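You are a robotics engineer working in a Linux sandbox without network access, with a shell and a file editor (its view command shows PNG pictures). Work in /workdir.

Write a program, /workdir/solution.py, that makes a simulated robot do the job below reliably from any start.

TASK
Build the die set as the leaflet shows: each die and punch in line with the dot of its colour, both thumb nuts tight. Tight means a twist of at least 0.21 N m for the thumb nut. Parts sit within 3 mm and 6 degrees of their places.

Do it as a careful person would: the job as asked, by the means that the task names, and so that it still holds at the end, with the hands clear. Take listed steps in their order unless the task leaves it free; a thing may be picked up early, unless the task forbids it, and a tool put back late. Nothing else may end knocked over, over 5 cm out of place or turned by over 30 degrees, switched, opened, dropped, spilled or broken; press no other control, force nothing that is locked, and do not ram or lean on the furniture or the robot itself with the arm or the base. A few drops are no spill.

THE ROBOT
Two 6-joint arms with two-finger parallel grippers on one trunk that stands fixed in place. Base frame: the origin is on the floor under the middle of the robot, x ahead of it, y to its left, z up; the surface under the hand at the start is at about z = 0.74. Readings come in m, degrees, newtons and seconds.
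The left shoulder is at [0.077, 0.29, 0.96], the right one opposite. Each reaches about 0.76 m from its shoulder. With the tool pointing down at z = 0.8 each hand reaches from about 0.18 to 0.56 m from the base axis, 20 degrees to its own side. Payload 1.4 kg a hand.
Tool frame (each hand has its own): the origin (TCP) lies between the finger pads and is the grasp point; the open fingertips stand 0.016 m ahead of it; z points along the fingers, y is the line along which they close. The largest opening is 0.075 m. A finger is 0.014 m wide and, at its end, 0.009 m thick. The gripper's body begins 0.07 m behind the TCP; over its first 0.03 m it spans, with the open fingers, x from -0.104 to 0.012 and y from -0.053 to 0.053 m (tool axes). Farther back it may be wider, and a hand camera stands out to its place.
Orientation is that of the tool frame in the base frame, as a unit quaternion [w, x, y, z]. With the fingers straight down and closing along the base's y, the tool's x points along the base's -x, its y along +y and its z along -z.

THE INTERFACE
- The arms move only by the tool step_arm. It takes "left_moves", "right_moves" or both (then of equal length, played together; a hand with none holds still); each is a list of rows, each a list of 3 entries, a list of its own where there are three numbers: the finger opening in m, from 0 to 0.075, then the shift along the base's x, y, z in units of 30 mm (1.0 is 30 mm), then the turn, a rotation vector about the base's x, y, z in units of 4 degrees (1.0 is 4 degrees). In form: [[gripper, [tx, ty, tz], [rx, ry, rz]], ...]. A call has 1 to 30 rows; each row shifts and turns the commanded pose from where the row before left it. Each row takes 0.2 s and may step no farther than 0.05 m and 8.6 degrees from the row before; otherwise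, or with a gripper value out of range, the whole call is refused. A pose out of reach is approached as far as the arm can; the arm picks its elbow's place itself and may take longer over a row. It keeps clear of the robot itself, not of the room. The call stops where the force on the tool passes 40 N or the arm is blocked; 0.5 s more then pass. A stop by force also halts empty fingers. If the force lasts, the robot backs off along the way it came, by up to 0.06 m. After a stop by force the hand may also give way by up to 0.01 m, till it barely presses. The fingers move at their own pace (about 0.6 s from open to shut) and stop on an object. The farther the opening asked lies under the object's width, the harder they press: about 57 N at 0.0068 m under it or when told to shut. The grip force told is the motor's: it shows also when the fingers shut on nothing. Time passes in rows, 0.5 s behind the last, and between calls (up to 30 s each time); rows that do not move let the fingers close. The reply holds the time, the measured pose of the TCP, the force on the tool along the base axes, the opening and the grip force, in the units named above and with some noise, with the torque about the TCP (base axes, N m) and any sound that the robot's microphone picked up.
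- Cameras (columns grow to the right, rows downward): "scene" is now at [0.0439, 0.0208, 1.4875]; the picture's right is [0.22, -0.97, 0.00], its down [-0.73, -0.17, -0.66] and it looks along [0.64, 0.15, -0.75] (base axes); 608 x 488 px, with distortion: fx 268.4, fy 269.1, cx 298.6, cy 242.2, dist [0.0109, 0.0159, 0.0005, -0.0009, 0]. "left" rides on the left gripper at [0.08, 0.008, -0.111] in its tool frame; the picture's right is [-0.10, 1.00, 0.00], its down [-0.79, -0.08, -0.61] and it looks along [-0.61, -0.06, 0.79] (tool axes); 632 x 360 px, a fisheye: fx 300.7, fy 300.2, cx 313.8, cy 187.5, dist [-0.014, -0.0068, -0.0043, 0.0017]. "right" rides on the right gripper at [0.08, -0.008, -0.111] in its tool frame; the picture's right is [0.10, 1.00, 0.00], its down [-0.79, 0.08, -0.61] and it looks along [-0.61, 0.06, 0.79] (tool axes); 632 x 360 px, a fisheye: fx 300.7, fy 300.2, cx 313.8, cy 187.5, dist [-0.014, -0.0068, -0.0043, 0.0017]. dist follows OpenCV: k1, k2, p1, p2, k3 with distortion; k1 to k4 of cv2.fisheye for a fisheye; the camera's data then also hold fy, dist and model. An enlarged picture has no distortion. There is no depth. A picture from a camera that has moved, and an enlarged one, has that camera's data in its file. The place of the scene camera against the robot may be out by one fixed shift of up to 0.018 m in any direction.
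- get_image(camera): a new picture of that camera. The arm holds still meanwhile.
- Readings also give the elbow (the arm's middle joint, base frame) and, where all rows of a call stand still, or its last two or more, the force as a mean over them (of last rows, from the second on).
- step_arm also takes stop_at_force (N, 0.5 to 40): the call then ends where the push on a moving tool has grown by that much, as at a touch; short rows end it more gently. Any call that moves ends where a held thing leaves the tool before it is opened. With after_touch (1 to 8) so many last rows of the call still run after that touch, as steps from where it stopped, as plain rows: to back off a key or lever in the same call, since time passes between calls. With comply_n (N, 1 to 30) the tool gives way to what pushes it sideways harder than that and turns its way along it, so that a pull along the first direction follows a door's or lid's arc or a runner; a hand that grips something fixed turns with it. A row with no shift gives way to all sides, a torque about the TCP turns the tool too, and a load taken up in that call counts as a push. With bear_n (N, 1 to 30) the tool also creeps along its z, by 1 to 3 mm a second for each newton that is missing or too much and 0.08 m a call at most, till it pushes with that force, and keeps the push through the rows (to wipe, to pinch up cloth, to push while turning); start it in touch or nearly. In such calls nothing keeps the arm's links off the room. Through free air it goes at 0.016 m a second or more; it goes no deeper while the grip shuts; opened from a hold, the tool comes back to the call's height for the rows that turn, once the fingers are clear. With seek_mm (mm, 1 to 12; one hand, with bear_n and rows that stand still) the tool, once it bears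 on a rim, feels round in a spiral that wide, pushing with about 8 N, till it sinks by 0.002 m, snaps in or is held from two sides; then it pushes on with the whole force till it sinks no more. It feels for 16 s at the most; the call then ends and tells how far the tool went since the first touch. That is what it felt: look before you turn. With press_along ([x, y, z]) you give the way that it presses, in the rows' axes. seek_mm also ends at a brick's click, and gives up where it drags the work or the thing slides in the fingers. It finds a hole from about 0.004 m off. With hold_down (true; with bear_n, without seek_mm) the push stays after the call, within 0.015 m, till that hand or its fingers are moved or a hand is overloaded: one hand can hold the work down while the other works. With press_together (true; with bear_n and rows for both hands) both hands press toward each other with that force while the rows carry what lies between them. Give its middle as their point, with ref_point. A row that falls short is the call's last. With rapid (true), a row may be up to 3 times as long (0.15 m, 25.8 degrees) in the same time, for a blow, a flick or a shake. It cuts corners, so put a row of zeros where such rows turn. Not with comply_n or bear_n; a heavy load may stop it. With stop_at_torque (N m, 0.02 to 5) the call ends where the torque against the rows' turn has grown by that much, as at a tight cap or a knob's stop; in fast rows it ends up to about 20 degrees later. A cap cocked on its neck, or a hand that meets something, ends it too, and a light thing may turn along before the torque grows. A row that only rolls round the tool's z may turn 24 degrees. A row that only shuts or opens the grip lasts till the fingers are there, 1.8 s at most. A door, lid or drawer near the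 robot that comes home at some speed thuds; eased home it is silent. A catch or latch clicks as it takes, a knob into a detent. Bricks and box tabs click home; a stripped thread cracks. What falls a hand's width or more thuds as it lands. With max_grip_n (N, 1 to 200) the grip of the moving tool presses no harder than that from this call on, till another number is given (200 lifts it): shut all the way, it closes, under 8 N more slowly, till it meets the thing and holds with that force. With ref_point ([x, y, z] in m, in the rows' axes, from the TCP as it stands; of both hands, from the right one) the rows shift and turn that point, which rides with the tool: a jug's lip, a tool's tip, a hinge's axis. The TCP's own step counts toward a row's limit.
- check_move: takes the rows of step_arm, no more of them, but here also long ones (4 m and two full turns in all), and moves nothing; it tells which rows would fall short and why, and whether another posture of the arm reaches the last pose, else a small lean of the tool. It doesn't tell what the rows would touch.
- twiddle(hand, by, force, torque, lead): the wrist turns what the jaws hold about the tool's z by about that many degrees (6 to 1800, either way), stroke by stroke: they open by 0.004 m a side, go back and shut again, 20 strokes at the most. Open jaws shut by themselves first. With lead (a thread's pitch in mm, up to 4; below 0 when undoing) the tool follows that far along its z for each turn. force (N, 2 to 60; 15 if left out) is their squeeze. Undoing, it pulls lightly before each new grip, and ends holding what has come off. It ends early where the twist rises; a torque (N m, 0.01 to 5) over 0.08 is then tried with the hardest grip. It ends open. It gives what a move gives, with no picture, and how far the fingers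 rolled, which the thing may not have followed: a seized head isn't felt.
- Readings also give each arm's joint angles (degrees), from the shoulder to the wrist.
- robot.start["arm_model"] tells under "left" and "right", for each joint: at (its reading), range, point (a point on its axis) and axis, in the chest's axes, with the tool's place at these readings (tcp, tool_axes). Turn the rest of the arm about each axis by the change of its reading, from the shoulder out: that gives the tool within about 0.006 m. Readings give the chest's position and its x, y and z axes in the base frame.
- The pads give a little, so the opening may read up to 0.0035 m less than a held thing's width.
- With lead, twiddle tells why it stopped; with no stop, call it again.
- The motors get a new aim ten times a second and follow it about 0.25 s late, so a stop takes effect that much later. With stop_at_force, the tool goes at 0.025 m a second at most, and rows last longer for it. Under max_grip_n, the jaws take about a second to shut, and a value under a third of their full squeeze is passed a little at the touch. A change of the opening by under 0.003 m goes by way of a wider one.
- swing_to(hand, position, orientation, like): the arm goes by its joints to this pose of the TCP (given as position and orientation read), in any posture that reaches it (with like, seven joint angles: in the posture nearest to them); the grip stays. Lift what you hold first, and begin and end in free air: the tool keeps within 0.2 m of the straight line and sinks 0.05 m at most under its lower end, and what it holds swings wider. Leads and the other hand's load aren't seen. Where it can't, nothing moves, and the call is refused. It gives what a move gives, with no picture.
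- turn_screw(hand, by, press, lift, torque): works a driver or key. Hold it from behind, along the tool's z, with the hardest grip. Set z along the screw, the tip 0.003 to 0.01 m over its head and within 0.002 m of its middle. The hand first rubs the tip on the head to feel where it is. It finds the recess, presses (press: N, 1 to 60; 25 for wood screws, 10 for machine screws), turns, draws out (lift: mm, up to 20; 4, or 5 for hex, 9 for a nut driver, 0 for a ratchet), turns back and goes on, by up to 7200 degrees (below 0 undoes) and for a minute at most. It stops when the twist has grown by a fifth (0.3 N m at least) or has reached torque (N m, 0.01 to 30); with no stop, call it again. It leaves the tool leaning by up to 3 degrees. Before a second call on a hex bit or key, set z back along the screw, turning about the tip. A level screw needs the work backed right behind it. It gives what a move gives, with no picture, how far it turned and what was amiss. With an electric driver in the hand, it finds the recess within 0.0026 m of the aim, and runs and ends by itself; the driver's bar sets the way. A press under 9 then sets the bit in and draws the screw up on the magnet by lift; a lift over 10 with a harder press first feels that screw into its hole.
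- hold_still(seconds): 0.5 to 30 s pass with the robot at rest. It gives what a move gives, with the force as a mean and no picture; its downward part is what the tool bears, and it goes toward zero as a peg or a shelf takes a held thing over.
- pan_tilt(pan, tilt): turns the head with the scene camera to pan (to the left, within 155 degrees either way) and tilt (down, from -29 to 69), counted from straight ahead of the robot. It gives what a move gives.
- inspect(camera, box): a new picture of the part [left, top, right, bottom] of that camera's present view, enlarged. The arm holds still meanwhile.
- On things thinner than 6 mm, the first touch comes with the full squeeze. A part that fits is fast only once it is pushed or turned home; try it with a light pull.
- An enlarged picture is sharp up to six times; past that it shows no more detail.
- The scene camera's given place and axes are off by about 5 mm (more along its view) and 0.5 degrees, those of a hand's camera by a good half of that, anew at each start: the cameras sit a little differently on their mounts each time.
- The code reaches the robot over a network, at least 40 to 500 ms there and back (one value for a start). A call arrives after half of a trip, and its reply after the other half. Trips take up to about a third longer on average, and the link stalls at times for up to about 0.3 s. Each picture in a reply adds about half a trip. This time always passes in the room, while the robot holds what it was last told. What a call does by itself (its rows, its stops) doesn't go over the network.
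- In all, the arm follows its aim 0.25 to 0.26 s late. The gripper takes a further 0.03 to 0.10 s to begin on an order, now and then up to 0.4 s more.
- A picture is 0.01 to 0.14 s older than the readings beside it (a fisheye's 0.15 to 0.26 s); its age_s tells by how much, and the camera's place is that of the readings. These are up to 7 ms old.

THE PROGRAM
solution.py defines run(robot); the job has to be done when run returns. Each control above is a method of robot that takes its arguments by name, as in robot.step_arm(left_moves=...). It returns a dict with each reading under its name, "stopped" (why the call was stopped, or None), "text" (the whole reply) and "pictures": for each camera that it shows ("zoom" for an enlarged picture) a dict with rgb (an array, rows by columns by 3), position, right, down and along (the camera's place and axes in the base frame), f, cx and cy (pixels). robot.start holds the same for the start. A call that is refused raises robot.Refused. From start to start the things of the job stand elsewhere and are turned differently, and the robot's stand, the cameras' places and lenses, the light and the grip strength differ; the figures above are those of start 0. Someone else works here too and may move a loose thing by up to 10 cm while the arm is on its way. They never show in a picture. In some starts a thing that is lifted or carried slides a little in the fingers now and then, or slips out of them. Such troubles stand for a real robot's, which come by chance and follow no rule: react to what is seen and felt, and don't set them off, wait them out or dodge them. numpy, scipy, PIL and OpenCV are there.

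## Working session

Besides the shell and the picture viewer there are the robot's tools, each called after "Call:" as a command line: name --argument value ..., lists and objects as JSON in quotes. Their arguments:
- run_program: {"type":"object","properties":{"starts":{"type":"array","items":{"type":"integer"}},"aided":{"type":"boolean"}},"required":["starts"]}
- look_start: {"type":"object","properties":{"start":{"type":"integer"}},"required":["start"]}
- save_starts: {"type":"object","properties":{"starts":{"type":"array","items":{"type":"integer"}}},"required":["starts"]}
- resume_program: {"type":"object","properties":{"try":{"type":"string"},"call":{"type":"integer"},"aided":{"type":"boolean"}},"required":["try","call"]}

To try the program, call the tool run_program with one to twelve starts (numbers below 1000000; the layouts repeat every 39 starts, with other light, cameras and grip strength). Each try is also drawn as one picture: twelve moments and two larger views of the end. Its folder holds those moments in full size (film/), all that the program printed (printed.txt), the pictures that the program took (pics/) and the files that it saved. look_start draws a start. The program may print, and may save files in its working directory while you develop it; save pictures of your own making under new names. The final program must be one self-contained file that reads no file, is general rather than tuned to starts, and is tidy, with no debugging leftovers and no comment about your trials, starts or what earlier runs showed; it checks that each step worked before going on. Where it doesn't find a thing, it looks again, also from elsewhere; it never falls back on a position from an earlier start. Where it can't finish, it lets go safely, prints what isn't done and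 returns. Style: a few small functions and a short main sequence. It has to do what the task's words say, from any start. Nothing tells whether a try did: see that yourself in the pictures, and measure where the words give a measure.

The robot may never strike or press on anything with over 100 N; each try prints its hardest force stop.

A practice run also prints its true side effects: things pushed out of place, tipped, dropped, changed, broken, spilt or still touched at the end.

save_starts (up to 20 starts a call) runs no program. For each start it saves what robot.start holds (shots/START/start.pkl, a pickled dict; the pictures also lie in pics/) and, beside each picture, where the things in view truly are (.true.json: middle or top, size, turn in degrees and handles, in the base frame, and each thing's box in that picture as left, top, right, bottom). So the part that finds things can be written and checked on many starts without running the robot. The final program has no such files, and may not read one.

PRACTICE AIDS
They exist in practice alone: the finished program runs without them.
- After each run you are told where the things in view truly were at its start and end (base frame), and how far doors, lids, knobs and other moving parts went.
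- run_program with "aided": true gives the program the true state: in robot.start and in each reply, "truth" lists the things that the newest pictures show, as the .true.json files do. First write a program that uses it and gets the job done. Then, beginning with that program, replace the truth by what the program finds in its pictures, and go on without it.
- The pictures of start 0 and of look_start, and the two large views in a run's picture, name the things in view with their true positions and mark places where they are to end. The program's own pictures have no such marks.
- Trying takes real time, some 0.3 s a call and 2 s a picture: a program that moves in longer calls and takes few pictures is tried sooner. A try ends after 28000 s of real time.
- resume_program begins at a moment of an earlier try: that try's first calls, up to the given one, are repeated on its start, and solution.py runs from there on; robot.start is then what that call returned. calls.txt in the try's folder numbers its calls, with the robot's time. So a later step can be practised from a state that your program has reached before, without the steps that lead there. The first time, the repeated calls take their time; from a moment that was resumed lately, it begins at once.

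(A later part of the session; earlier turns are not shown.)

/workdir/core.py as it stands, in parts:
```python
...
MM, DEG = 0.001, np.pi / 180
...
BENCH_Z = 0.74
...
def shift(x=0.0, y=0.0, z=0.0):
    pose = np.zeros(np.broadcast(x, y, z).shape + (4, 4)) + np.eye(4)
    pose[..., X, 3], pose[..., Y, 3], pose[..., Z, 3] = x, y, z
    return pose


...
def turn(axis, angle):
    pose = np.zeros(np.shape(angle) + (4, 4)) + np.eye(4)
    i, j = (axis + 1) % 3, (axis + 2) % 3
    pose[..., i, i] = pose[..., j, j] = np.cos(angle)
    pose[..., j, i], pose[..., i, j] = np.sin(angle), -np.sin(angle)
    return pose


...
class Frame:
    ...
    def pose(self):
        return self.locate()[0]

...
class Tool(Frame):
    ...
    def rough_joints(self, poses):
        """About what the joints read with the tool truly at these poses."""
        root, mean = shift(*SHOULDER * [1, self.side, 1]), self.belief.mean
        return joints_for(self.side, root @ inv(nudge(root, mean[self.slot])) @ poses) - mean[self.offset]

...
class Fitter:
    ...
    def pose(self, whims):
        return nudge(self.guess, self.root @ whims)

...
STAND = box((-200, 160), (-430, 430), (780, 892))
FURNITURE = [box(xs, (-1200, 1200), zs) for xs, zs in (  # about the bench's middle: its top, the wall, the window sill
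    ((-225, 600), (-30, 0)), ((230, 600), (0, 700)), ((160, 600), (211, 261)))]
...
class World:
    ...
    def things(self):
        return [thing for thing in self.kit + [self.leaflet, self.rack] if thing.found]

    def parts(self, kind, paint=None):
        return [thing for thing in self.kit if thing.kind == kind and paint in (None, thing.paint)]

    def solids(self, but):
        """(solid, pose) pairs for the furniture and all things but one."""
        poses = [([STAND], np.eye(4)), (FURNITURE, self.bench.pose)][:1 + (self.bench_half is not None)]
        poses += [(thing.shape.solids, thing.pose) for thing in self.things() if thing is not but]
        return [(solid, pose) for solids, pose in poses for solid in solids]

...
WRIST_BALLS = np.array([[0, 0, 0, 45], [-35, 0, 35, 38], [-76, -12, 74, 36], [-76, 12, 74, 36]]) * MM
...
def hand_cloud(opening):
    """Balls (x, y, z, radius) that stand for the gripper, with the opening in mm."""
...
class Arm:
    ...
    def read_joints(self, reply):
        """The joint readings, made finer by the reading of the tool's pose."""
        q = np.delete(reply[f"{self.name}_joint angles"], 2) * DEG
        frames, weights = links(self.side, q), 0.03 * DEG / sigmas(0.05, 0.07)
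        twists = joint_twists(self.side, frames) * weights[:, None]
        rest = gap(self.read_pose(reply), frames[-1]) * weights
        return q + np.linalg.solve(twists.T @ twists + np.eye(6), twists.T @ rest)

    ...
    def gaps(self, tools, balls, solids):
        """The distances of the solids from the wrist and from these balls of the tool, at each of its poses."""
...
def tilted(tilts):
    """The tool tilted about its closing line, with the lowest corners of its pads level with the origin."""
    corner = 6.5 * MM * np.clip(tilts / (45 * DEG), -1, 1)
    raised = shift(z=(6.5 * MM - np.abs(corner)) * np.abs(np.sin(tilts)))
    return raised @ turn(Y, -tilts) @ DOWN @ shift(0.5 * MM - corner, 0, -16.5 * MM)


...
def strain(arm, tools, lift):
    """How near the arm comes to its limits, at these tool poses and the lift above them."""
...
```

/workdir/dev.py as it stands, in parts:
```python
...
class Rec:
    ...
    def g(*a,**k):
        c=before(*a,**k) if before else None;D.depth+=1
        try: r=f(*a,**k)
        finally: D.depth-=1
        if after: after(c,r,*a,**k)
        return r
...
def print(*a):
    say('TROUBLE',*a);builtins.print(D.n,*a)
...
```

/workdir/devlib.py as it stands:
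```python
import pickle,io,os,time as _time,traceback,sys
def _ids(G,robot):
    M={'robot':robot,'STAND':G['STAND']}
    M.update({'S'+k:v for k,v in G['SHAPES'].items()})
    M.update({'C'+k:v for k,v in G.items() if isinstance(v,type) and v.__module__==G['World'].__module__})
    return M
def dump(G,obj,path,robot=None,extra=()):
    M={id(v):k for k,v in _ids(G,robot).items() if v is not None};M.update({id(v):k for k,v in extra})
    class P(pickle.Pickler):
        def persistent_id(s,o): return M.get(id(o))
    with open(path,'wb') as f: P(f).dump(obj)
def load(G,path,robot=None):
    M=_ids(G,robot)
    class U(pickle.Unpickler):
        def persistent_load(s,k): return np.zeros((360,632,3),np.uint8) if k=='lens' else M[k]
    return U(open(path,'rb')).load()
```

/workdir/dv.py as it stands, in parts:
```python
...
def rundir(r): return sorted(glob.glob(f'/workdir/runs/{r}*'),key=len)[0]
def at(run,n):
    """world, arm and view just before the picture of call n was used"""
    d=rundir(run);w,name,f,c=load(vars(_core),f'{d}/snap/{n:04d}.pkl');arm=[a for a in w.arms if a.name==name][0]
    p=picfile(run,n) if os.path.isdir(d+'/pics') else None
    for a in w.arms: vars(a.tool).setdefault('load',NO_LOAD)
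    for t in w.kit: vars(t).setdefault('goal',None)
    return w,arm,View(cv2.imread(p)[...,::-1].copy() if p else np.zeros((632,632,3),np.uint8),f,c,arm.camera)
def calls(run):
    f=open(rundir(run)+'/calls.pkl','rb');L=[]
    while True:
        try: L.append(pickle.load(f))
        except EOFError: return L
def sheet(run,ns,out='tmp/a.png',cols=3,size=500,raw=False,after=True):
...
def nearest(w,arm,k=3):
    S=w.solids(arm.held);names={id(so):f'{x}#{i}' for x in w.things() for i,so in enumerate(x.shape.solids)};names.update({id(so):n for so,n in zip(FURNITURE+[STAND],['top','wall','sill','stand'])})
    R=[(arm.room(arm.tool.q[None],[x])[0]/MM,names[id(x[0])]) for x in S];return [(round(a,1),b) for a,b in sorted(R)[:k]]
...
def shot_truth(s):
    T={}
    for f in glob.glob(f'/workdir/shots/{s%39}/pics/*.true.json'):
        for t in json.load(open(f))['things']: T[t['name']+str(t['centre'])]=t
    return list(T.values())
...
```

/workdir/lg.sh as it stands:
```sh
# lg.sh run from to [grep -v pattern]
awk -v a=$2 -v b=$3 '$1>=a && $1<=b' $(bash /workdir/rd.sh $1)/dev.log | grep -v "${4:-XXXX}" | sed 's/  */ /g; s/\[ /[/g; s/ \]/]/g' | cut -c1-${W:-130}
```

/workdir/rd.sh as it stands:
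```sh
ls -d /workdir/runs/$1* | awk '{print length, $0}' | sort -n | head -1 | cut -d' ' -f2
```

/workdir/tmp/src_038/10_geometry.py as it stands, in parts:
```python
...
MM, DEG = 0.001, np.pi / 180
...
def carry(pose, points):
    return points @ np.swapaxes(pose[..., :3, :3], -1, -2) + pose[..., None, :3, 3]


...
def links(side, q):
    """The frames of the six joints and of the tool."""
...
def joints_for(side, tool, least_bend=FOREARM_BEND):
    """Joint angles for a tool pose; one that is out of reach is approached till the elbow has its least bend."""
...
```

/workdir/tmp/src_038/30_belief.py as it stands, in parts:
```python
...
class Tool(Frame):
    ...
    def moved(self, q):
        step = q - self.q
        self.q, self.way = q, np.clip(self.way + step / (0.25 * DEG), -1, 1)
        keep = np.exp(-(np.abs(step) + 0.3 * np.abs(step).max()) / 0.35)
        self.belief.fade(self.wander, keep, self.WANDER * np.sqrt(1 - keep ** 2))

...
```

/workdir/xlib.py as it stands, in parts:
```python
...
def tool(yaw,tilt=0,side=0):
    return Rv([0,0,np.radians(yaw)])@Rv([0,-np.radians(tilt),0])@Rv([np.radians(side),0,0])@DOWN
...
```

View /workdir/tmp/a.png

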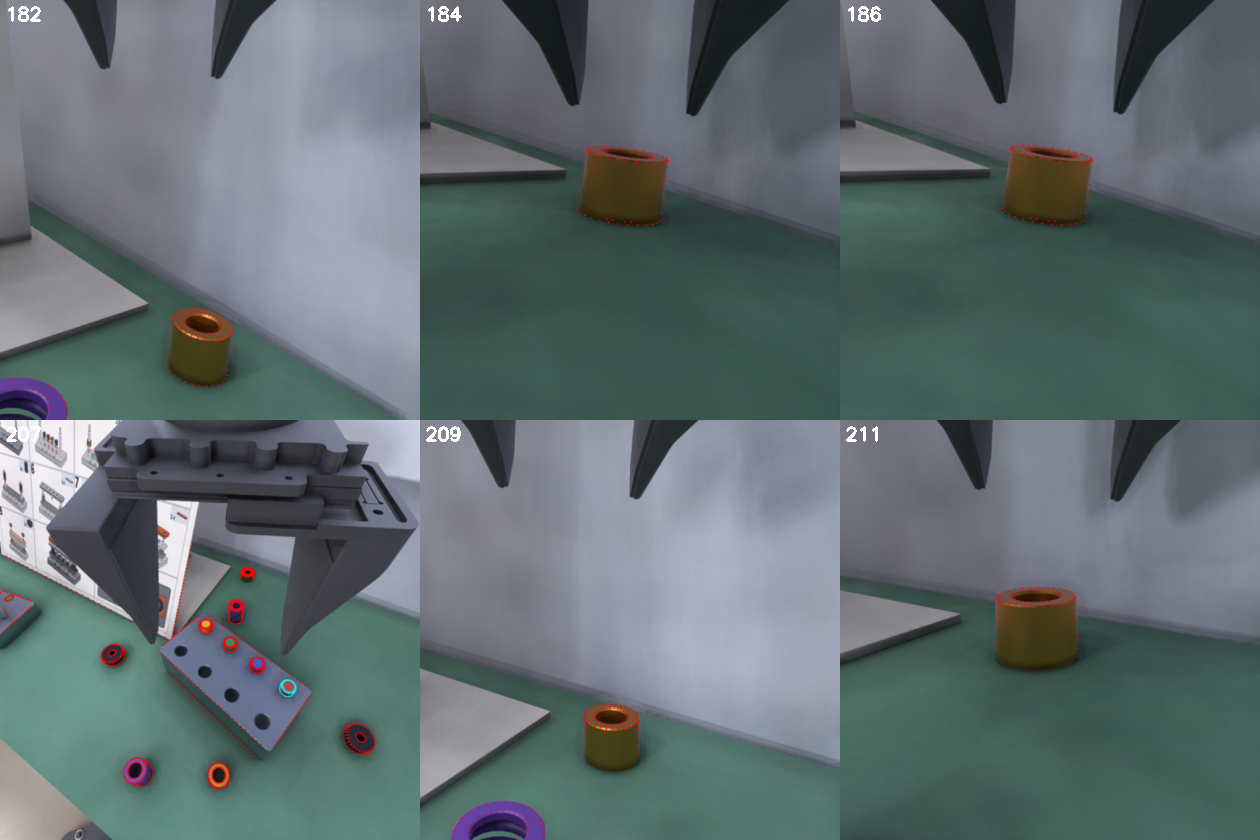

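```bash
cd /workdir; timeout 60 python -c "
from dv import *
for t in shot_truth(32): print(t['name'],t['centre'],t.get('size'),t.get('turn'))
"; python cmd2.py 040_start32 right 183 190; python cmd2.py 040_start32 right 210 220; grep -n "leaflet" src/20_shapes.py; sed -n 1,60p src/10_geometry.py
```

```text
die set base [0.403, 0.3, 0.804] [0.17, 0.08, 0.128] None
green die [0.379, 0.069, 0.752] [0.019, 0.019, 0.024] None
green punch [0.514, -0.094, 0.777] [0.015, 0.015, 0.061] None
red die [0.48, -0.045, 0.798] [0.019, 0.019, 0.024] None
red punch [0.496, -0.172, 0.777] [0.015, 0.015, 0.061] None
yellow die [0.453, -0.162, 0.798] [0.019, 0.019, 0.024] None
yellow punch [0.523, -0.055, 0.777] [0.015, 0.015, 0.061] None
blue die [0.657, -0.164, 0.752] [0.019, 0.019, 0.024] None
blue punch [0.505, -0.133, 0.777] [0.015, 0.015, 0.061] None
black stripper plate [0.442, 0.52, 0.756] [0.16, 0.042, 0.008] None
silver punch plate [0.518, 0.518, 0.757] [0.16, 0.042, 0.01] None
orange top plate [0.332, 0.57, 0.756] [0.16, 0.042, 0.012] None
bronze spacer [0.396, -0.145, 0.748] [0.022, 0.022, 0.016] None
purple spring [0.597, -0.063, 0.756] [0.022, 0.022, 0.032] None
bronze spacer [0.691, -0.04, 0.748] [0.022, 0.022, 0.016] None
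purple spring [0.356, -0.072, 0.756] [0.022, 0.022, 0.032] None
183 12 q [ 20.3  65.4  65.3 -11.1  74.7 -13.8] cmdq-q [ 0.1  1.7 -1.6  1.3  0.4 -0.5] d [ -0.6  -0.2 -11.7] F [-13.5, -5.0, 3.0] ['the right forearm leant on something, up to 21 N']
184    aim-cmd [-1.2 -1.1 -1.4] [-0.1  0.1  0.1]
185 2 q [ 20.3  65.5  65.3 -11.5  74.7 -14.1] cmdq-q [ 0.1  1.7 -1.9  1.9 -0.4 -0.2] d [ -1.5   0.6 -11.7] F [-11.1, -3.3, 2.8] ['the right forearm leant on something, up to 22 N']
186    aim-cmd [-1.  -1.1 -0.7] [-0.  -0.1  0.1]
187 3 q [ 20.3  67.   64.7 -16.1  74.4 -14. ] cmdq-q [ 0.1  2.3 -1.8  4.  -0.1  0. ] d [ -8.9  -1.  -25.9] F [-20.7, -6.9, 4.4] ['the right forearm leant on something, up to 29 N']
188 1 q [ 20.3  67.   64.6 -16.6  74.6 -14.1] cmdq-q [ 0.   0.3 -0.6  1.  -0.1  0.2] d [-0.8  0.3 -2.3] F [1.0, -0.1, -1.3] ['the right forearm leant on something, up to 28 N']
189 5 q [ 20.3  67.1  64.6 -16.1  74.5 -14. ] cmdq-q [ 0.1  2.2 -1.7  5.   0.2  0. ] d [-10.9  -3.5 -29.3] F [-16.3, -6.8, 3.8] ['the right forearm leant on something, up to 24 N']
190 1 q [ 20.3  67.   64.6 -16.5  74.6 -14. ] cmdq-q [ 0.1  0.3 -0.7  0.9 -0.   0.1] d [-0.5  1.4 -1.2] F [-5.5, -2.6, 1.9] ['the right forearm leant on something, up to 26 N']
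210 12 q [ 20.3  63.7  65.4 -10.7  78.9  -0.4] cmdq-q [ 0.2  1.5 -1.6  0.8  0.3  0.6] d [ 0.   2.8 -8.8] F [-11.3, -4.9, 1.6] ['the right forearm leant on something, up to 11 N']
211    aim-cmd [ 0.4 -0.5 -0.4] [ 0.  -0.1 -0.1]
212 2 q [ 20.3  63.8  65.3 -10.6  78.9   0.2] cmdq-q [ 0.9  1.4 -2.   2.2 -0.   0.1] d [-4.6  8.4 -9. ] F [-16.4, -6.4, 2.1] ['the right forearm leant on something, up to 23 N']
213 2 q [ 20.4  63.8  65.2 -10.6  78.9  -0.2] cmdq-q [ 0.9  1.4 -2.1  2.5 -0.  -0.3] d [-4.7  9.  -9. ] F [-14.5, -6.6, 1.3] ['the right forearm leant on something, up to 23 N']
214 2 q [ 20.4  63.8  65.2 -10.6  78.8  -0.1] cmdq-q [ 0.9  1.5 -2.4  2.8  0.1  0.3] d [-5.2 10.3 -8.7] F [-20.6, -9.4, 2.4] ['the right forearm leant on something, up to 33 N', 'hardest press of base, trunk or arm so far: 33 N']
215 2 q [ 20.4  63.9  65.1 -10.6  79.2  -0.1] cmdq-q [ 1.   1.5 -2.6  3.2  0.1 -0. ] d [-5.4 10.9 -8.7] F [-20.6, -10.2, 2.7] ['the right forearm leant on something, up to 33 N', 'hardest press of base, trunk or arm so far: 33 N']
216 2 q [ 20.4  63.9  65.1 -10.6  78.8  -0.1] cmdq-q [ 1.1  1.6 -2.9  3.5 -0.3 -0. ] d [-5.9 12.7 -9. ] F [-20.1, -8.5, 1.3] ['the right forearm leant on something, up to 34 N', 'hardest press of base, trunk or arm so far: 34 N']
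217 3 q [ 20.4  65.4  64.6 -15.6  78.9  -0.1] cmdq-q [ 1.2  2.5 -2.7  5.6  0.4 -0. ] d [-13.2   9.  -26.9] F [-24.6, -10.6, 3.6] ['the right forearm leant on something, up to 38 N', 'hardest press of base, trunk or arm so far: 38 N']
218 1 q [ 20.4  65.3  64.5 -15.9  78.9  -0.2] cmdq-q [ 0.5  0.3 -1.1  2.   0.  -0. ] d [-3.5  6.2 -2.1] F [-3.7, -2.7, -0.7] ['the right forearm leant on something, up to 36 N', 'hardest press of base, trunk or arm so far: 38 N']
219 5 q [ 20.5  65.5  64.5 -15.6  78.9   0.1] cmdq-q [ 1.1  2.4 -2.6  6.6  0.   0.1] d [-16.6   8.8 -29.9] F [-24.8, -11.7, 3.5] ['the right forearm leant on something, up to 35 N', 'hardest press of base, trunk or arm so far: 38 N']
220 1 q [ 20.3  65.4  64.5 -16.   78.9   0. ] cmdq-q [ 0.7  0.3 -1.2  2.1  0.   0. ] d [-3.5  6.5 -1.9] F [-13.8, -5.2, 0.0] ['the right forearm leant on something, up to 38 N', 'hardest press of base, trunk or arm so far: 38 N']
112:def leaflet_border(margin):
113:    """Points that lie the margin outside the leaflet's foot and its lower sides."""
128:    "leaflet": Shape([Solid([(x, y, z) for x, z in ((0, 0), (-2, 3), (154, 259), (200, 0)) for y in (-211, 211)])],
130:                     + [line((-2, y, 3), (76, y, 131)) for y in (-211, 211)], painted=leaflet_border(9)),
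"""Builds the die set: dies, spacers, stripper plate, springs, punch plate, punches, top plate, nuts.

One Kalman filter holds the poses of all things together with the errors of both arms and all
cameras. Pictures correct it by fitting the edges of simple shapes. Every part is picked and
fitted under the eye of the hand camera, and checked before the next one is begun.
"""
from collections import namedtuple
from contextlib import contextmanager
from copy import copy
from functools import cache, cached_property
from itertools import permutations, product

import cv2
import numpy as np
from numpy.linalg import inv, norm
from scipy.ndimage import minimum_filter1d
from scipy.spatial import ConvexHull
from scipy.spatial.transform import Rotation

MM, DEG = 0.001, np.pi / 180
X, Y, Z = 0, 1, 2
BENCH_Z = 0.74


class Trouble(Exception):
    """A step did not work."""


@contextmanager
def survived():
    """Reports a trouble and goes on behind the block."""
    try:
        yield
    except Trouble as trouble:
        print(trouble)


# ---------------------------------------------------------------- poses (4 x 4, or stacks of them)

def shift(x=0.0, y=0.0, z=0.0):
    pose = np.zeros(np.broadcast(x, y, z).shape + (4, 4)) + np.eye(4)
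    pose[..., X, 3], pose[..., Y, 3], pose[..., Z, 3] = x, y, z
    return pose


def up(height, pose):
    return shift(z=height) @ pose


def turn(axis, angle):
    pose = np.zeros(np.shape(angle) + (4, 4)) + np.eye(4)
    i, j = (axis + 1) % 3, (axis + 2) % 3
    pose[..., i, i] = pose[..., j, j] = np.cos(angle)
    pose[..., j, i], pose[..., i, j] = np.sin(angle), -np.sin(angle)
    return pose


def make_pose(position, rotation):
    pose = shift(*position)
    pose[:3, :3] = rotation.as_matrix()
```

```bash
cd /workdir; sed -n 60,172p src/10_geometry.py; sed -n 95,147p src/30_belief.py; cat > t1.py <<'E'
from dv import *
C={c[0]:c for c in calls('040_start32')}
for n in (184,211):
    w,arm,v=at('040_start32',n)
    for m in ((183,187,189) if n==184 else (210,216,217,219)):
        q=arm.read_joints(C[m][3]);arm.tool.moved(q)
        T=arm.tool.pose;W=links(arm.side,joints_for(arm.side,T))[3];R=links(arm.side,q)
        print(m,'tool',T[:3,3]/MM,'read',R[-1][:3,3]/MM,nearest(w,arm,2))
        print('   balls',(carry(W,WRIST_BALLS[:,:3])/MM).round(0).tolist(),' read',(carry(R[3],WRIST_BALLS[:,:3])/MM).round(0).tolist())
E
timeout 100 python t1.py
```

```text
    pose[:3, :3] = rotation.as_matrix()
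    return pose


def nudge(pose, twist):
    """The pose shifted by twist[:3] and turned about its own origin by twist[3:]."""
    moved = shift(*(pose[:3, 3] + twist[:3]))
    moved[:3, :3] = cv2.Rodrigues(np.asarray(twist[3:], float))[0] @ pose[:3, :3]
    return moved


def gap(goal, pose):
    """The twist that nudges the pose to the goal."""
    spin = Rotation.from_matrix(goal[:3, :3] @ pose[:3, :3].T).as_rotvec()
    return np.r_[goal[:3, 3] - pose[:3, 3], spin]


def carry(pose, points):
    return points @ np.swapaxes(pose[..., :3, :3], -1, -2) + pose[..., None, :3, 3]


def lever(arm):
    """Maps a body's twist about one point to its twist about the point that far from it."""
    matrix = np.eye(6)
    matrix[:3, 3:] = [[0, arm[2], -arm[1]], [-arm[2], 0, arm[0]], [arm[1], -arm[0], 0]]
    return matrix


def axes(pose):
    """Maps a twist in the pose's own axes to its parent's axes."""
    matrix = np.zeros((6, 6))
    matrix[:3, :3] = matrix[3:, 3:] = pose[:3, :3]
    return matrix


def heading(pose):
    return np.arctan2(pose[..., Y, X], pose[..., X, X])


def lean(pose):
    """The angle between the pose's z and its parent's."""
    return np.arccos(np.clip(pose[..., Z, Z], -1, 1))


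def sigmas(shift_mm, turn_deg):
    return np.r_[np.broadcast_to(shift_mm, 3) * MM, np.broadcast_to(turn_deg, 3) * DEG]


# ---------------------------------------------------------------- kinematics

SIDES = {"left": 1, "right": -1}
# The elbow is kept bent: a straight arm follows badly and misjudges forces.
JOINT_RANGE = np.array([[-148, 173], [-88, 118], [29, 175], [-88, 88], [2, 178], [-118, 118]]) * DEG
SHOULDER, SHOULDER_OUT = np.array([0.06, 0.3, 0.96]), 0.02
UPPER_ARM, FOREARM, FOREARM_BEND, WRIST = 0.264, 0.2522, 13.761 * DEG, 0.074
FLANGE_TO_TCP = shift(0.044, 0, 0.1663)


def links(side, q):
    """The frames of the six joints and of the tool."""
    q = np.moveaxis(q, -1, 0)
    frames = [shift(*SHOULDER * [1, side, 1]) @ turn(Z, -side * q[0])]
    for step in (shift(x=SHOULDER_OUT) @ turn(Y, q[1]),
                 shift(z=UPPER_ARM) @ turn(Y, q[2] - FOREARM_BEND),
                 shift(z=FOREARM) @ turn(Y, q[3] + FOREARM_BEND),
                 shift(z=WRIST) @ turn(X, side * (np.pi / 2 - q[4])),
                 turn(Z, -side * q[5]),
                 FLANGE_TO_TCP):
        frames.append(frames[-1] @ step)
    return frames


def joint_twists(side, frames):
    """The tool's twist for each joint's turning, as columns."""
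    spins = np.array([frame[:3, axis] * sign for frame, axis, sign
                      in zip(frames, (Z, Y, Y, Y, X, Z), (-side, 1, 1, 1, -side, -side))])
    arms = frames[-1][:3, 3] - np.array([frame[:3, 3] for frame in frames[:6]])
    return np.c_[np.cross(spins, arms), spins].T


def joints_for(side, tool, least_bend=FOREARM_BEND):
    """Joint angles for a tool pose; one that is out of reach is approached till the elbow has its least bend."""
    wrist = (tool @ inv(FLANGE_TO_TCP))[..., :3, 3] - SHOULDER * [1, side, 1]
    azimuth = np.arctan2(wrist[..., Y], wrist[..., X])
    hand = turn(Z, -azimuth) @ tool
    pitch = np.arctan2(hand[..., X, Z], hand[..., Z, Z]) % (2 * np.pi)
    out = np.hypot(wrist[..., X], wrist[..., Y]) - SHOULDER_OUT - WRIST * np.sin(pitch)
    up = wrist[..., Z] - WRIST * np.cos(pitch)
    stretch = (out ** 2 + up ** 2 - UPPER_ARM ** 2 - FOREARM ** 2) / (2 * UPPER_ARM * FOREARM)
    elbow = np.arccos(np.clip(stretch, -1, np.cos(least_bend - FOREARM_BEND)))
    lift = np.arctan2(out, up) - np.arctan2(FOREARM * np.sin(elbow), UPPER_ARM + FOREARM * np.cos(elbow))
    q = [-side * azimuth, lift, elbow + FOREARM_BEND, pitch - lift - elbow - FOREARM_BEND,
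         np.pi / 2 + side * np.arcsin(np.clip(hand[..., Y, Z], -1, 1)),
         -side * np.arctan2(hand[..., Y, X], hand[..., Y, Y])]
    return np.stack(q, -1)


def gravity_torques(side, frames):
    """Roughly what the arm's own weight does at each joint, in N m."""
    places = [frame[:3, 3] for frame in frames]
    middles = [(places[1] + places[2]) / 2, (places[2] + places[3]) / 2, (places[3] + places[4]) / 2,
               places[4], places[5] + 0.076 * frames[5][:3, Z]]
    weights = np.outer([1.4, 1.0, 0.45, 0.4, 0.9], [0, 0, -9.81])
    spins = joint_twists(side, frames)[3:].T
    return np.array([np.cross(np.array(middles) - places[j], weights)[max(j - 1, 0):].sum(0) @ spins[j]
                     for j in range(6)])


def load_torques(side, frames, weight, place):
    """What a weight at that place in the tool's frame does at each joint."""
    force = np.array([0, 0, -weight])
    return joint_twists(side, frames).T @ np.r_[force, np.cross(frames[-1][:3, :3] @ place, force)]

        self.found, self.fitted, self.tight, self.mishaps, self.goal = False, False, False, 0, None

    def __str__(self):
        return f"{self.paint} {self.kind}"


NO_LOAD = (0.0, np.zeros(3))


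class Tool(Frame):
    """A hand's true TCP: the joints as read, plus their offsets, play, sag and a wandering rest."""
    WANDER = 0.13 * DEG

    def __init__(self, belief, side, q):
        super().__init__(belief, spread=sigmas(3, 0.6))
        self.side, self.q, self.way, self.load = side, q, np.zeros(6), NO_LOAD
        self.offset = belief.add(np.full(6, 2.0 * DEG))
        self.play = belief.add(np.full(6, 0.12 * DEG), -0.2 * DEG)
        self.sag = belief.add(np.array([0, 0.1, 0.1, 0.2, 0.2, 0.2]) * DEG, np.array([0, 0, 0, 0.25, 0, 0]) * DEG)
        self.wander = belief.add(np.full(6, self.WANDER))

    def moved(self, q):
        step = q - self.q
        self.q, self.way = q, np.clip(self.way + step / (0.25 * DEG), -1, 1)
        keep = np.exp(-(np.abs(step) + 0.3 * np.abs(step).max()) / 0.35)
        self.belief.fade(self.wander, keep, self.WANDER * np.sqrt(1 - keep ** 2))

    def torques(self, q):
        frames = links(self.side, q)
        return gravity_torques(self.side, frames) + load_torques(self.side, frames, *self.load)

    def locate(self, q=None, way=None):
        q, way = (self.q, self.way) if q is None else (q, way)
        terms = ((self.offset, 1), (self.wander, 1), (self.play, way), (self.sag, self.torques(q)))
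        frames = links(self.side, q + sum(self.belief.mean[slot] * by for slot, by in terms))
        root = shift(*SHOULDER * [1, self.side, 1])
        pose = nudge(root, self.belief.mean[self.slot]) @ inv(root) @ frames[-1]
        jacobian, twists = np.zeros((6, Belief.SIZE)), joint_twists(self.side, frames)
        jacobian[:, self.slot] = lever(pose[:3, 3] - root[:3, 3])
        for slot, by in terms:
            jacobian[:, slot] = twists * by
        return pose, jacobian

    def rough_joints(self, poses):
        """About what the joints read with the tool truly at these poses."""
        root, mean = shift(*SHOULDER * [1, self.side, 1]), self.belief.mean
        return joints_for(self.side, root @ inv(nudge(root, mean[self.slot])) @ poses) - mean[self.offset]

    def exact_joints(self, pose, way):
        """What the joints read with the tool truly at the pose, when they came there that way."""
        aim = self.rough_joints(pose)
        return 2 * aim - self.rough_joints(self.locate(aim, way)[0])

183 tool [667.286 -45.829 780.94 ] read [676.69  -36.002 801.206] [(np.float64(-0.9), 'bench leaflet#0'), (np.float64(3.7), 'sill')]
   balls [[522.0, -139.0, 952.0], [568.0, -122.0, 961.0], [625.0, -115.0, 971.0], [617.0, -93.0, 971.0]]  read [[515.0, -132.0, 956.0], [560.0, -115.0, 969.0], [615.0, -108.0, 985.0], [606.0, -85.0, 985.0]]
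187 tool [677.765 -41.428 781.526] read [686.906 -31.693 803.803] [(np.float64(-3.0), 'bench leaflet#0'), (np.float64(4.3), 'sill')]
   balls [[523.0, -138.0, 942.0], [568.0, -122.0, 953.0], [624.0, -116.0, 967.0], [616.0, -93.0, 967.0]]  read [[516.0, -132.0, 945.0], [559.0, -115.0, 961.0], [613.0, -108.0, 981.0], [605.0, -86.0, 981.0]]
189 tool [678.145 -41.337 781.685] read [687.035 -31.096 803.981] [(np.float64(-3.6), 'bench leaflet#0'), (np.float64(4.3), 'sill')]
   balls [[523.0, -138.0, 942.0], [569.0, -122.0, 953.0], [624.0, -115.0, 967.0], [616.0, -93.0, 967.0]]  read [[516.0, -131.0, 945.0], [559.0, -115.0, 961.0], [613.0, -108.0, 981.0], [605.0, -85.0, 981.0]]
210 tool [668.762 -47.071 796.552] read [679.632 -37.182 817.589] [(np.float64(4.2), 'sill'), (np.float64(7.8), 'silver holder#0')]
   balls [[521.0, -139.0, 966.0], [567.0, -122.0, 975.0], [623.0, -115.0, 987.0], [615.0, -93.0, 987.0]]  read [[515.0, -132.0, 969.0], [559.0, -116.0, 983.0], [614.0, -108.0, 1001.0], [605.0, -86.0, 1001.0]]
216 tool [668.875 -46.124 796.525] read [679.285 -35.17  817.56 ] [(np.float64(4.1), 'sill'), (np.float64(7.1), 'silver holder#0')]
   balls [[521.0, -138.0, 966.0], [567.0, -122.0, 975.0], [623.0, -115.0, 987.0], [615.0, -92.0, 987.0]]  read [[515.0, -131.0, 969.0], [559.0, -114.0, 983.0], [614.0, -107.0, 1001.0], [605.0, -84.0, 1001.0]]
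217 tool [680.395 -42.213 797.586] read [689.886 -31.409 820.009] [(np.float64(4.8), 'sill'), (np.float64(6.6), 'bench leaflet#0')]
   balls [[522.0, -138.0, 955.0], [567.0, -122.0, 968.0], [623.0, -115.0, 983.0], [615.0, -92.0, 983.0]]  read [[516.0, -130.0, 958.0], [559.0, -114.0, 976.0], [612.0, -107.0, 997.0], [604.0, -85.0, 997.0]]
219 tool [680.666 -41.958 797.565] read [690.075 -30.996 820.006] [(np.float64(4.7), 'sill'), (np.float64(6.5), 'bench leaflet#0')]
   balls [[522.0, -138.0, 955.0], [567.0, -122.0, 967.0], [623.0, -115.0, 983.0], [615.0, -92.0, 983.0]]  read [[516.0, -130.0, 958.0], [559.0, -114.0, 975.0], [613.0, -107.0, 997.0], [604.0, -84.0, 997.0]]
```

```bash
cd /workdir; cat > t1.py <<'E'
from dv import *
from scipy.optimize import differential_evolution
w,arm,v=at('040_start32',211)
sp=[t for t in w.parts('spacer') if t.pose[0,3]>.6][0]
sp.local[Z,3]=BENCH_Z
S=w.solids(sp)
names={id(so):f'{x}#{i}' for x in w.things() for i,so in enumerate(x.shape.solids)};names.update({id(so):n for so,n in zip(FURNITURE+[STAND],['top','wall','sill','stand'])})
S=[(so,shift(-4*MM)@p if so is FURNITURE[2] else p) for so,p in S if norm(carry(p,so.corners).mean(0)[:2]-[.6,-.05])<.45]
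print([names[id(s[0])] for s in S])
def poses(P):
    az,tilt,roll,off,tip=P
    return shift(*sp.pose[:3,3])@turn(Z,az*DEG)@shift(off*MM,0,tip*MM)@turn(X,roll*DEG)@tilted(tilt*DEG)
rng=np.random.default_rng(0)
def score(P,S,op):
    T=poses(P);g=arm.gaps(T,hand_cloud(op),S).min(1)
    ok=np.isfinite(strain(arm,T,0))&(P[4]<=16-3.5-11*np.abs(np.sin(P[2]*DEG)))
    return np.where(ok,g,-1)
lo,hi=np.array([-20,35,-30,-3,2.]),np.array([70,66,30,3,12.5])
for drop in ('none','spring','punch','holder','leaflet'):
  for op in (29,):
    S2=[s for s in S if drop not in names[id(s[0])] and not (drop=='holder' and ('punch' in names[id(s[0])] or 'spring' in names[id(s[0])]))]
    P=(lo+(hi-lo)*rng.random((1500,5))).T;g=score(P,S2,op)
    for it in range(6):
        b=np.argsort(-g)[:20];N=np.clip(np.repeat(P[:,b],20,1).T+rng.normal(size=(400,5))*(hi-lo)*.05/(1+it/2),lo,hi).T
        P=np.c_[P[:,b],N];g=np.r_[g[b],score(N,S2,op)]
    b=g.argmax();T=poses(P[:,[b]])
    print(drop,op,P[:,b].round(1),round(g[b]/MM,1),(arm.tool.rough_joints(T)[0]/DEG).round(0),sorted((round(float(arm.gaps(T,hand_cloud(op),[s]).min()/MM),1),names[id(s[0])]) for s in S2)[:5])
E
time timeout 300 python t1.py
```

```text
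['top', 'wall', 'sill', 'silver base#0', 'silver base#1', 'silver base#2', 'silver holder#0', 'blue die#0', 'blue die#1', 'blue die#0', 'blue die#1', 'blue die#0', 'blue die#1', 'blue die#0', 'blue die#1', 'blue punch#0', 'blue punch#1', 'blue punch#2', 'blue punch#0', 'blue punch#1', 'blue punch#2', 'blue punch#0', 'blue punch#1', 'blue punch#2', 'blue punch#0', 'blue punch#1', 'blue punch#2', 'purple spring#0', 'black nut#0', 'black nut#1', 'bronze spacer#0', 'purple spring#0', 'black nut#0', 'black nut#1', 'bench leaflet#0']
none 29 [29.9 55.1  2.2 -2.1 10.3] 2.7 [ 22.  67.  65. -12.  84.  -1.] [(2.7, 'top'), (2.8, 'bench leaflet#0'), (3.3, 'silver holder#0'), (3.4, 'sill'), (17.9, 'blue punch#1')]
spring 29 [29.3 55.5  2.7 -0.4 11.7] 2.9 [ 22.  67.  65. -12.  84.  -0.] [(2.9, 'top'), (3.1, 'sill'), (3.2, 'bench leaflet#0'), (3.5, 'silver holder#0'), (17.5, 'blue punch#1')]
punch 29 [28.9 55.5  3.  -0.1 11.8] 3.0 [ 22.  67.  65. -12.  84.   0.] [(3.0, 'silver holder#0'), (3.1, 'sill'), (3.1, 'top'), (3.4, 'bench leaflet#0'), (19.7, 'purple spring#0')]
holder 29 [18.5 53.7  5.3 -2.7 11.5] 6.7 [ 23.  67.  64. -10.  93.   9.] [(6.7, 'bench leaflet#0'), (6.8, 'top'), (8.1, 'sill'), (25.0, 'black nut#0'), (25.0, 'black nut#0')]
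leaflet 29 [-14.4  53.6   2.4  -1.8  11.7] 8.2 [ 31.  76.  42.  11. 125.  34.] [(8.2, 'top'), (8.8, 'sill'), (11.1, 'silver holder#0'), (16.3, 'purple spring#0'), (25.0, 'black nut#0')]
real	0m23.715s
user	0m29.742s
sys	0m1.858s
```

```bash
cd /workdir; W=150 bash lg.sh 040_start33 455 560 "see silver\|see black\|see bench\|see orange\|see purple\|see bronze\|die \|leeway" | head -120; cat > t1.py <<'E'
from dv import *
import os
ns=[n for n in range(505,545) if os.path.exists(rundir('040_start33')+f'/snap/{n:04d}.pkl')]
print(ns)
sheet('040_start33',ns[-12:],cols=4,size=380)
E
timeout 100 python t1.py
```

```text
 455 936.3 travel right [-85. -10. 110. 80. 90. 0.] miss [-0.3 0.3 0.1 -0.3 0. -0.5]
 456 942.5 travel left [54.5 20.9 126.7 -2.9 127.7 44.4] miss [-0.1 0.2 -0.1 0. 0.1 0.2]
 457 942.5 see red punch 0.73 d [-1.3 1.5 0.5 -0.3 -0.1 0.2] sd[0.3 0.1 0.9] f817
 458 945.0 slide 52.4 miss [0.9 -1.6 -0.2 -0.4 -0.2 0.] F [-0.6, -0.2, 2.7]
 459 945.0 see red punch 0.74 d [-0.7 -0.1 0.2 0.6 -0.2 -0.7] sd[0.4 0.1 0.7] f876
 460 947.0 slide 2.1 miss [-0.3 -0.1 -0.3 -0.1 0. -0.2] F [1.3, -0.6, -1.2]
 461 948.4 slide 14.4 miss [0.3 -0.6 -0.2 -0.1 0.1 0.1] F [-0.9, -0.7, 2.8]
 462 948.4 see red punch 0.86 d [-0.2 -0.5 -0.1 -0.1 -0. 0.2] sd[0.5 0.1 0.6] f905
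 463 950.4 slide 1.2 miss [0.1 -1.3 0.7 -0.2 0.1 -0.1] F [-1.6, 3.9, 2.3]
 464 951.5 slide 1.4 miss [-1.1 0.7 -0.9 -0.2 0.1 -0.] F [-1.0, 3.2, -2.7]
 465 952.7 slide 1.6 miss [-1. 1.1 -0.8 0.1 0.1 -0.2] F [1.7, -2.3, -1.0]
 466 953.9 grip 0.0 -> 13.4 60.2
 467 956.0 slide 66.0 miss [-0.5 0.3 0.5 0. 0.1 0.] F [0.0, -0.6, -3.1]
 468 956.0 MISS red punch -0.00/0.03 d [0. 0. 0. 0. 0. 0.] sd[1.8 0.3 1.3] f1387
 468 956.0 MISS red punch -0.00/0.07 d [0. 0. 0. 0. 0. 0.] sd[1.8 0.3 1.3] f1387
 468 956.0 TROUBLE the red punch is not seen in the hand
 469 957.8 !! step_arm stopped in row 1 (left hand): the held thing left the tool; the commanded pose is now the measured one ['stopped in row 1 (left
 469 957.8 TROUBLE the left arm stopped in row 1 (left hand): the held thing left the tool; the commanded pose is now the measured one
 470 958.7 grip 0.0 -> 0.0 43.0
 471 959.8 grip 7.0 -> 6.2 0.1
 472 965.7 travel left [-85. -10. 110. 80. 90. 0.] miss [-0.3 -0.1 -0. 0. -0.4 -0.3]
 476 965.7 search red punch True [408.2 38.1 743.3] L86 None
 476 965.7 see yellow punch 0.74 d [0. -0. 0. -0. -0. -0.] f1000
 476 965.7 see blue punch 0.81 d [0. -0. 0. 0. -0. 0.] f1000
 476 965.7 plan cost 15.0 9.1s
 476 965.7 PICK red punch left tilt -38 roll -0 [-9.7 -0. 65.] 
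 477 985.6 travel left [52.3 0.8 126.7 10.5 120.3 32.2] miss [0.1 0.2 0. -0.3 0.5 0.4]
 479 988.7 travel left [52.2 14.7 137.4 -14.2 120.4 32.2] miss [0. 0.2 -0.1 -0.2 0.1 -0.3]
 480 988.7 see red punch 0.35/0.52 d [-0.2 -1.7 0.2 0.1 -0. 3.3] sd[0.4 0.1 1.1] f816
 481 991.1 slide 1.6 miss [1.2 -1. 1.7 -0. -0.1 0.2] F [-1.8, 3.4, 0.0]
 482 992.9 slide 50.7 miss [-0.2 0.3 -0.1 0.1 0.2 0.] F [0.2, -0.1, 2.5]
 483 992.9 see red punch 0.65/0.72 d [0. -1.3 0.1 -0.1 -0.1 0.6] sd[0.5 0.1 0.7] f875
 484 995.0 slide 14.4 miss [0.6 -1.1 0. -0.1 -0.2 0.1] F [-2.6, 2.6, 3.2]
 485 995.0 see red punch 0.89 d [-0.4 -0.6 -0.3 0. -0.1 0.1] sd[0.5 0.1 0.6] f905
 486 996.9 slide 1.8 miss [-0.2 -0.7 0.7 0. -0.3 -0.] F [-0.4, 3.1, 2.0]
 487 998.1 grip 0.0 -> 13.3 60.3
 488 1000.1 slide 66.0 miss [0.7 0.2 1.3 -0.1 -0. 0.2] F [-0.6, 0.2, -3.2]
 489 1000.1 see red punch 0.73 d [1.6 -0.1 1. 0.4 1.5 -0.3] sd[0.6 0.3 0.7] f1390
 489 1000.1 hold [0.9 -0.1 0.4 0.4 1.3 -0.2]
 489 1000.1 PUT red punch silver punch plate [12.5 0. -41.]
 489 1000.1 release 18.0
 490 1006.4 travel left [-4.3 33.3 92. 78.4 63.4 45.2] miss [-0.4 0.1 0.2 0.2 -0.8 -0.2]
 491 1006.4 see red punch 0.98 d [-0.2 -0. -0.1 -0. -0.2 0.1] sd[0.6 0.3 0.6] f725
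 491 1006.4 over [-0.8 2.1 68.6] entry 51 L1.0
 492 1008.6 slide 13.9 miss [-0.8 -0.5 1. -0.4 0.2 0.] F [-0.4, -0.6, 1.9]
 493 1009.8 slide 1.3 miss [0. -0.4 1. -0.4 0. 0.1] F [3.7, -0.6, 0.1]
 494 1009.8 see red punch 0.97 d [-0. -0. -0. 0.2 -0. -0.2] sd[0.6 0.2 0.6] f682
 494 1009.8 over [-0.4 -0.2 53.2] entry 51 L0.4
 495 1012.4 slide 10.1 miss [0.3 -0.1 -0.5 -0.4 0.1 -0.1] F [1.4, -0.9, 0.9]
 496 1012.4 see red punch 0.93 d [-0. -0. -0.1 -0. -0.1 0.1] sd[0.5 0.2 0.5] f646
 496 1012.4 over [-0.2 -0.5 44.1] entry 51 L0.4
 497 1015.0 slide 18.0 miss [0.8 0.6 -1.2 0.1 -0.2 -0.1] F [1.0, 0.5, 1.8]
 498 1015.0 see red punch 0.94 d [-0.3 -0. -0.2 0.5 -0.4 -0.7] sd[0.5 0.3 0.5] f589
 498 1015.0 over [0.3 -0.4 27.2] entry 51 L0.3
 499 1017.3 slide 9.9 miss [-0.1 0. 0.2 -0.2 -0.2 -0.5] F [-4.6, 0.1, 0.4]
 500 1017.3 see red punch 0.95 d [0.1 -0.1 0.1 -0.1 0.2 0.3] sd[0.5 0.4 0.5] f545
 500 1017.3 over [0.2 0.1 17.4] entry 51 L0.1
 501 1020.2 grip 22.0 -> 21.9 0.0
 502 1021.7 slide 33.0 miss [0.2 0.4 -1. -0.1 0.1 -0.2] F [0.0, 0.5, -3.2]
 503 1021.7 see red punch 0.96 d [0.2 0.1 0.2 0.1 -0.3 0.1] sd[0.4 0.3 0.5] f671
 503 1021.7 result red punch [0.1 -0.3 -0.] L0.3
 503 1021.7 CHECKPOINT 503
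 503 1021.7 plan cost 9.1 1.3s
 503 1021.7 PICK yellow punch left tilt -20 roll 0 [-0.4 2.4 70.9] 
 505 1032.6 travel left [56.2 61.7 38.2 70.9 109.4 -109.6] miss [-0.1 -1. 1.9 -0.6 0.1 -0.3]
 506 1032.6 see yellow punch 0.89 d [0.3 0.4 0. -0. -0.1 -0.] sd[0.7 0.3 1.] f886
 507 1035.4 slide 51.3 miss [0.1 0.7 -1.2 -0. -0.2 -0.2] F [0.5, -2.0, 1.7]
 508 1035.4 see yellow punch 0.78 d [0.3 -0.2 0.3 -0. -0.1 -0.1] sd[0.5 0.2 0.7] f900
 509 1037.7 slide 15.2 miss [0.3 -0.5 1.8 -0.4 -0.2 -0.1] F [-7.6, 12.7, 1.1]
 510 1037.7 see yellow punch 0.78 d [-1.2 0.2 -0.1 0.1 -0.1 0.2] sd[0.4 0.2 0.5] f908
 511 1039.8 slide 1.9 miss [-0.4 0.3 0.2 -0.1 -0. 0.1] F [3.0, -4.0, 0.1]
 512 1040.9 grip 0.0 -> 13.2 59.7
 513 1042.9 slide 66.0 miss [-0.5 1.5 -1.1 0.3 0.2 -0.] F [1.8, -2.5, 1.1]
 514 1042.9 see yellow punch 0.84 d [-0.4 0.8 -0.2 -0.7 0.3 -0.5] sd[0.4 0.1 0.6] f1392
 514 1042.9 hold [-0.6 0.8 -0.5 -0.7 0.2 -0.6]
 514 1042.9 PUT yellow punch silver punch plate [-12.5 0. -41.]
 514 1042.9 release 9.0
 516 1053.9 travel left [-7.5 0.5 123.8 51.8 71. 94.9] miss [-0.1 0.3 -0.4 0.1 -0.3 -0.]
 517 1053.9 see yellow punch 0.35/0.59 d [5.5 -0.8 3.3 1.2 6.1 -1.2] sd[0.6 0.1 1.2] f630
 517 1053.9 over [-0.3 -5.9 67.4] entry 51 L5.9
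 518 1056.3 slide 12.2 miss [3.2 -0.1 1.7 -0.1 -0.4 -0.4] F [-3.9, 1.3, -2.3]
 519 1057.5 slide 3.6 miss [0.2 -0.3 1. -0.1 -0.3 0.] F [-3.2, -0.5, -1.1]
 520 1057.5 MISS yellow punch 0.44/0.57 d [0. 0. 0. 0. 0. 0.] sd[8.2 0.6 3.7] f594
 520 1057.5 see yellow punch 0.58/0.57 d [4.4 -0.1 1.5 0.1 5.1 0.1] sd[0.6 0.1 1.2] f594
 520 1057.5 over [0.1 -4.2 53.2] entry 51 L4.9
 521 1060.8 slide 2.8 miss [0.1 -0. 1.2 -0. 0. -0.1] F [0.1, 1.5, -3.0]
 522 1062.6 slide 10.0 miss [-0.6 0.2 -5.1 0.1 0.3 0.1] F [-0.1, 0.5, 5.6]
 523 1062.6 see yellow punch 0.47/0.57 d [-0.2 0. 0.4 -0.1 0.1 0.2] sd[0.5 0.1 0.9] f605
 523 1062.6 over [0.4 -0.5 48.6] entry 51 L0.3
 524 1065.0 slide 6.0 miss [-0.6 0.5 -5.8 0.2 0.2 -0.] F [0.0, 0.4, 6.0]
 526 1068.4 see yellow punch 0.49/0.56 d [-0. -0. 0.1 -0. 0. 0.1] sd[0.4 0.1 0.8] f602
 526 1068.4 over [1.2 -1.4 48.4] entry 51 L0.4
 527 1070.7 slide 6.2 miss [-1.1 0.9 -6. 0.3 0.3 -0.2] F [-0.1, 0.0, 6.0]
 529 1074.1 MISS yellow punch 0.43/0.52 d [0. 0. 0. 0. 0. 0.] sd[0.4 0.1 0.8] f602
 529 1074.1 MISS yellow punch 0.43/0.54 d [0. 0. 0. 0. 0. 0.] sd[0.4 0.1 0.8] f602
 530 1076.9 slide 18.0 miss [-0.1 0.6 -0.8 0.1 0. 0.] F [3.3, 0.8, -1.3]
 530 1076.9 TROUBLE the yellow punch is not seen in the hand
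 531 1077.8 grip 0.0 -> 13.2 59.8
 533 1084.0 slide 28.0 miss [0.5 0. 0.3 -0. 0.1 0.] F [-2.4, 2.2, 0.6]
 534 1085.1 grip 20.2 -> 20.4 0.1
 535 1089.2 travel left [-85. -10. 110. 80. 90. 0.] miss [-0.3 0.2 0.2 -0.1 0.3 -0.3]
 539 1089.2 search yellow punch False [344.2 235.5 832.9] L1 None
 539 1089.2 search yellow punch False [344.2 235.5 832.9] L1 None
 539 1089.2 see blue punch 0.84 d [0. 0. 0. 0. -0.1 -0.] f1000
 540 1099.5 travel left [15.3 7.7 102.9 67.4 90.8 1.2] miss [0.2 -0.3 0.4 -0.3 0.3 -0.5]
 541 1099.5 search yellow punch True [342.2 155.7 768.3] L85 None
 541 1099.5 TROUBLE the yellow punch cannot be reached
 542 1103.9 grip 75.0 -> 75.0 0.2
 543 1108.2 travel left [-85. -10. 110. 80. 90. 0.] miss [-0.2 -0.1 0.4 -0.3 -0.1 0.3]
 547 1108.2 search yellow punch False [342.3 155.5 768.3] L85 None
 547 1108.2 search yellow punch False [342.3 155.5 768.3] L85 None
 547 1108.2 see blue punch 0.84 d [0. -0. 0. -0. -0. 0.] f1000
 548 1119.5 travel left [15.3 7.7 102.9 67.4 90.8 1.2] miss [0.1 -0.3 0.4 -0.6 0.5 -0.5]
 549 1119.5 see yellow punch 0.85 d [-2.4 -5.5 -1.4 0. -0.2 -0.] sd[0.9 0.6 2.] f380
 549 1119.5 plan cost 31.1 7.6s
 549 1119.5 PICK yellow punch left tilt 85 roll 1 [-14.4 -2.3 56.8] 
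 550 1130.1 travel left [24.3 37. 84.3 60.4 97.6 30.7] miss [0.1 -0.2 0.2 0. 0.5 0.4]
 551 1130.1 MISS yellow punch 0.00/0.00 d [0. 0. 0. 0. 0. 0.] sd[1.7 1.6 2.] f813
 551 1130.1 MISS yellow punch 0.00/0.00 d [0. 0. 0. 0. 0. 0.] sd[1.7 1.6 2.] f813
 551 1130.1 TROUBLE the yellow punch is not where it was
[506, 508, 510, 514, 517, 520, 523, 526, 529, 541]
```

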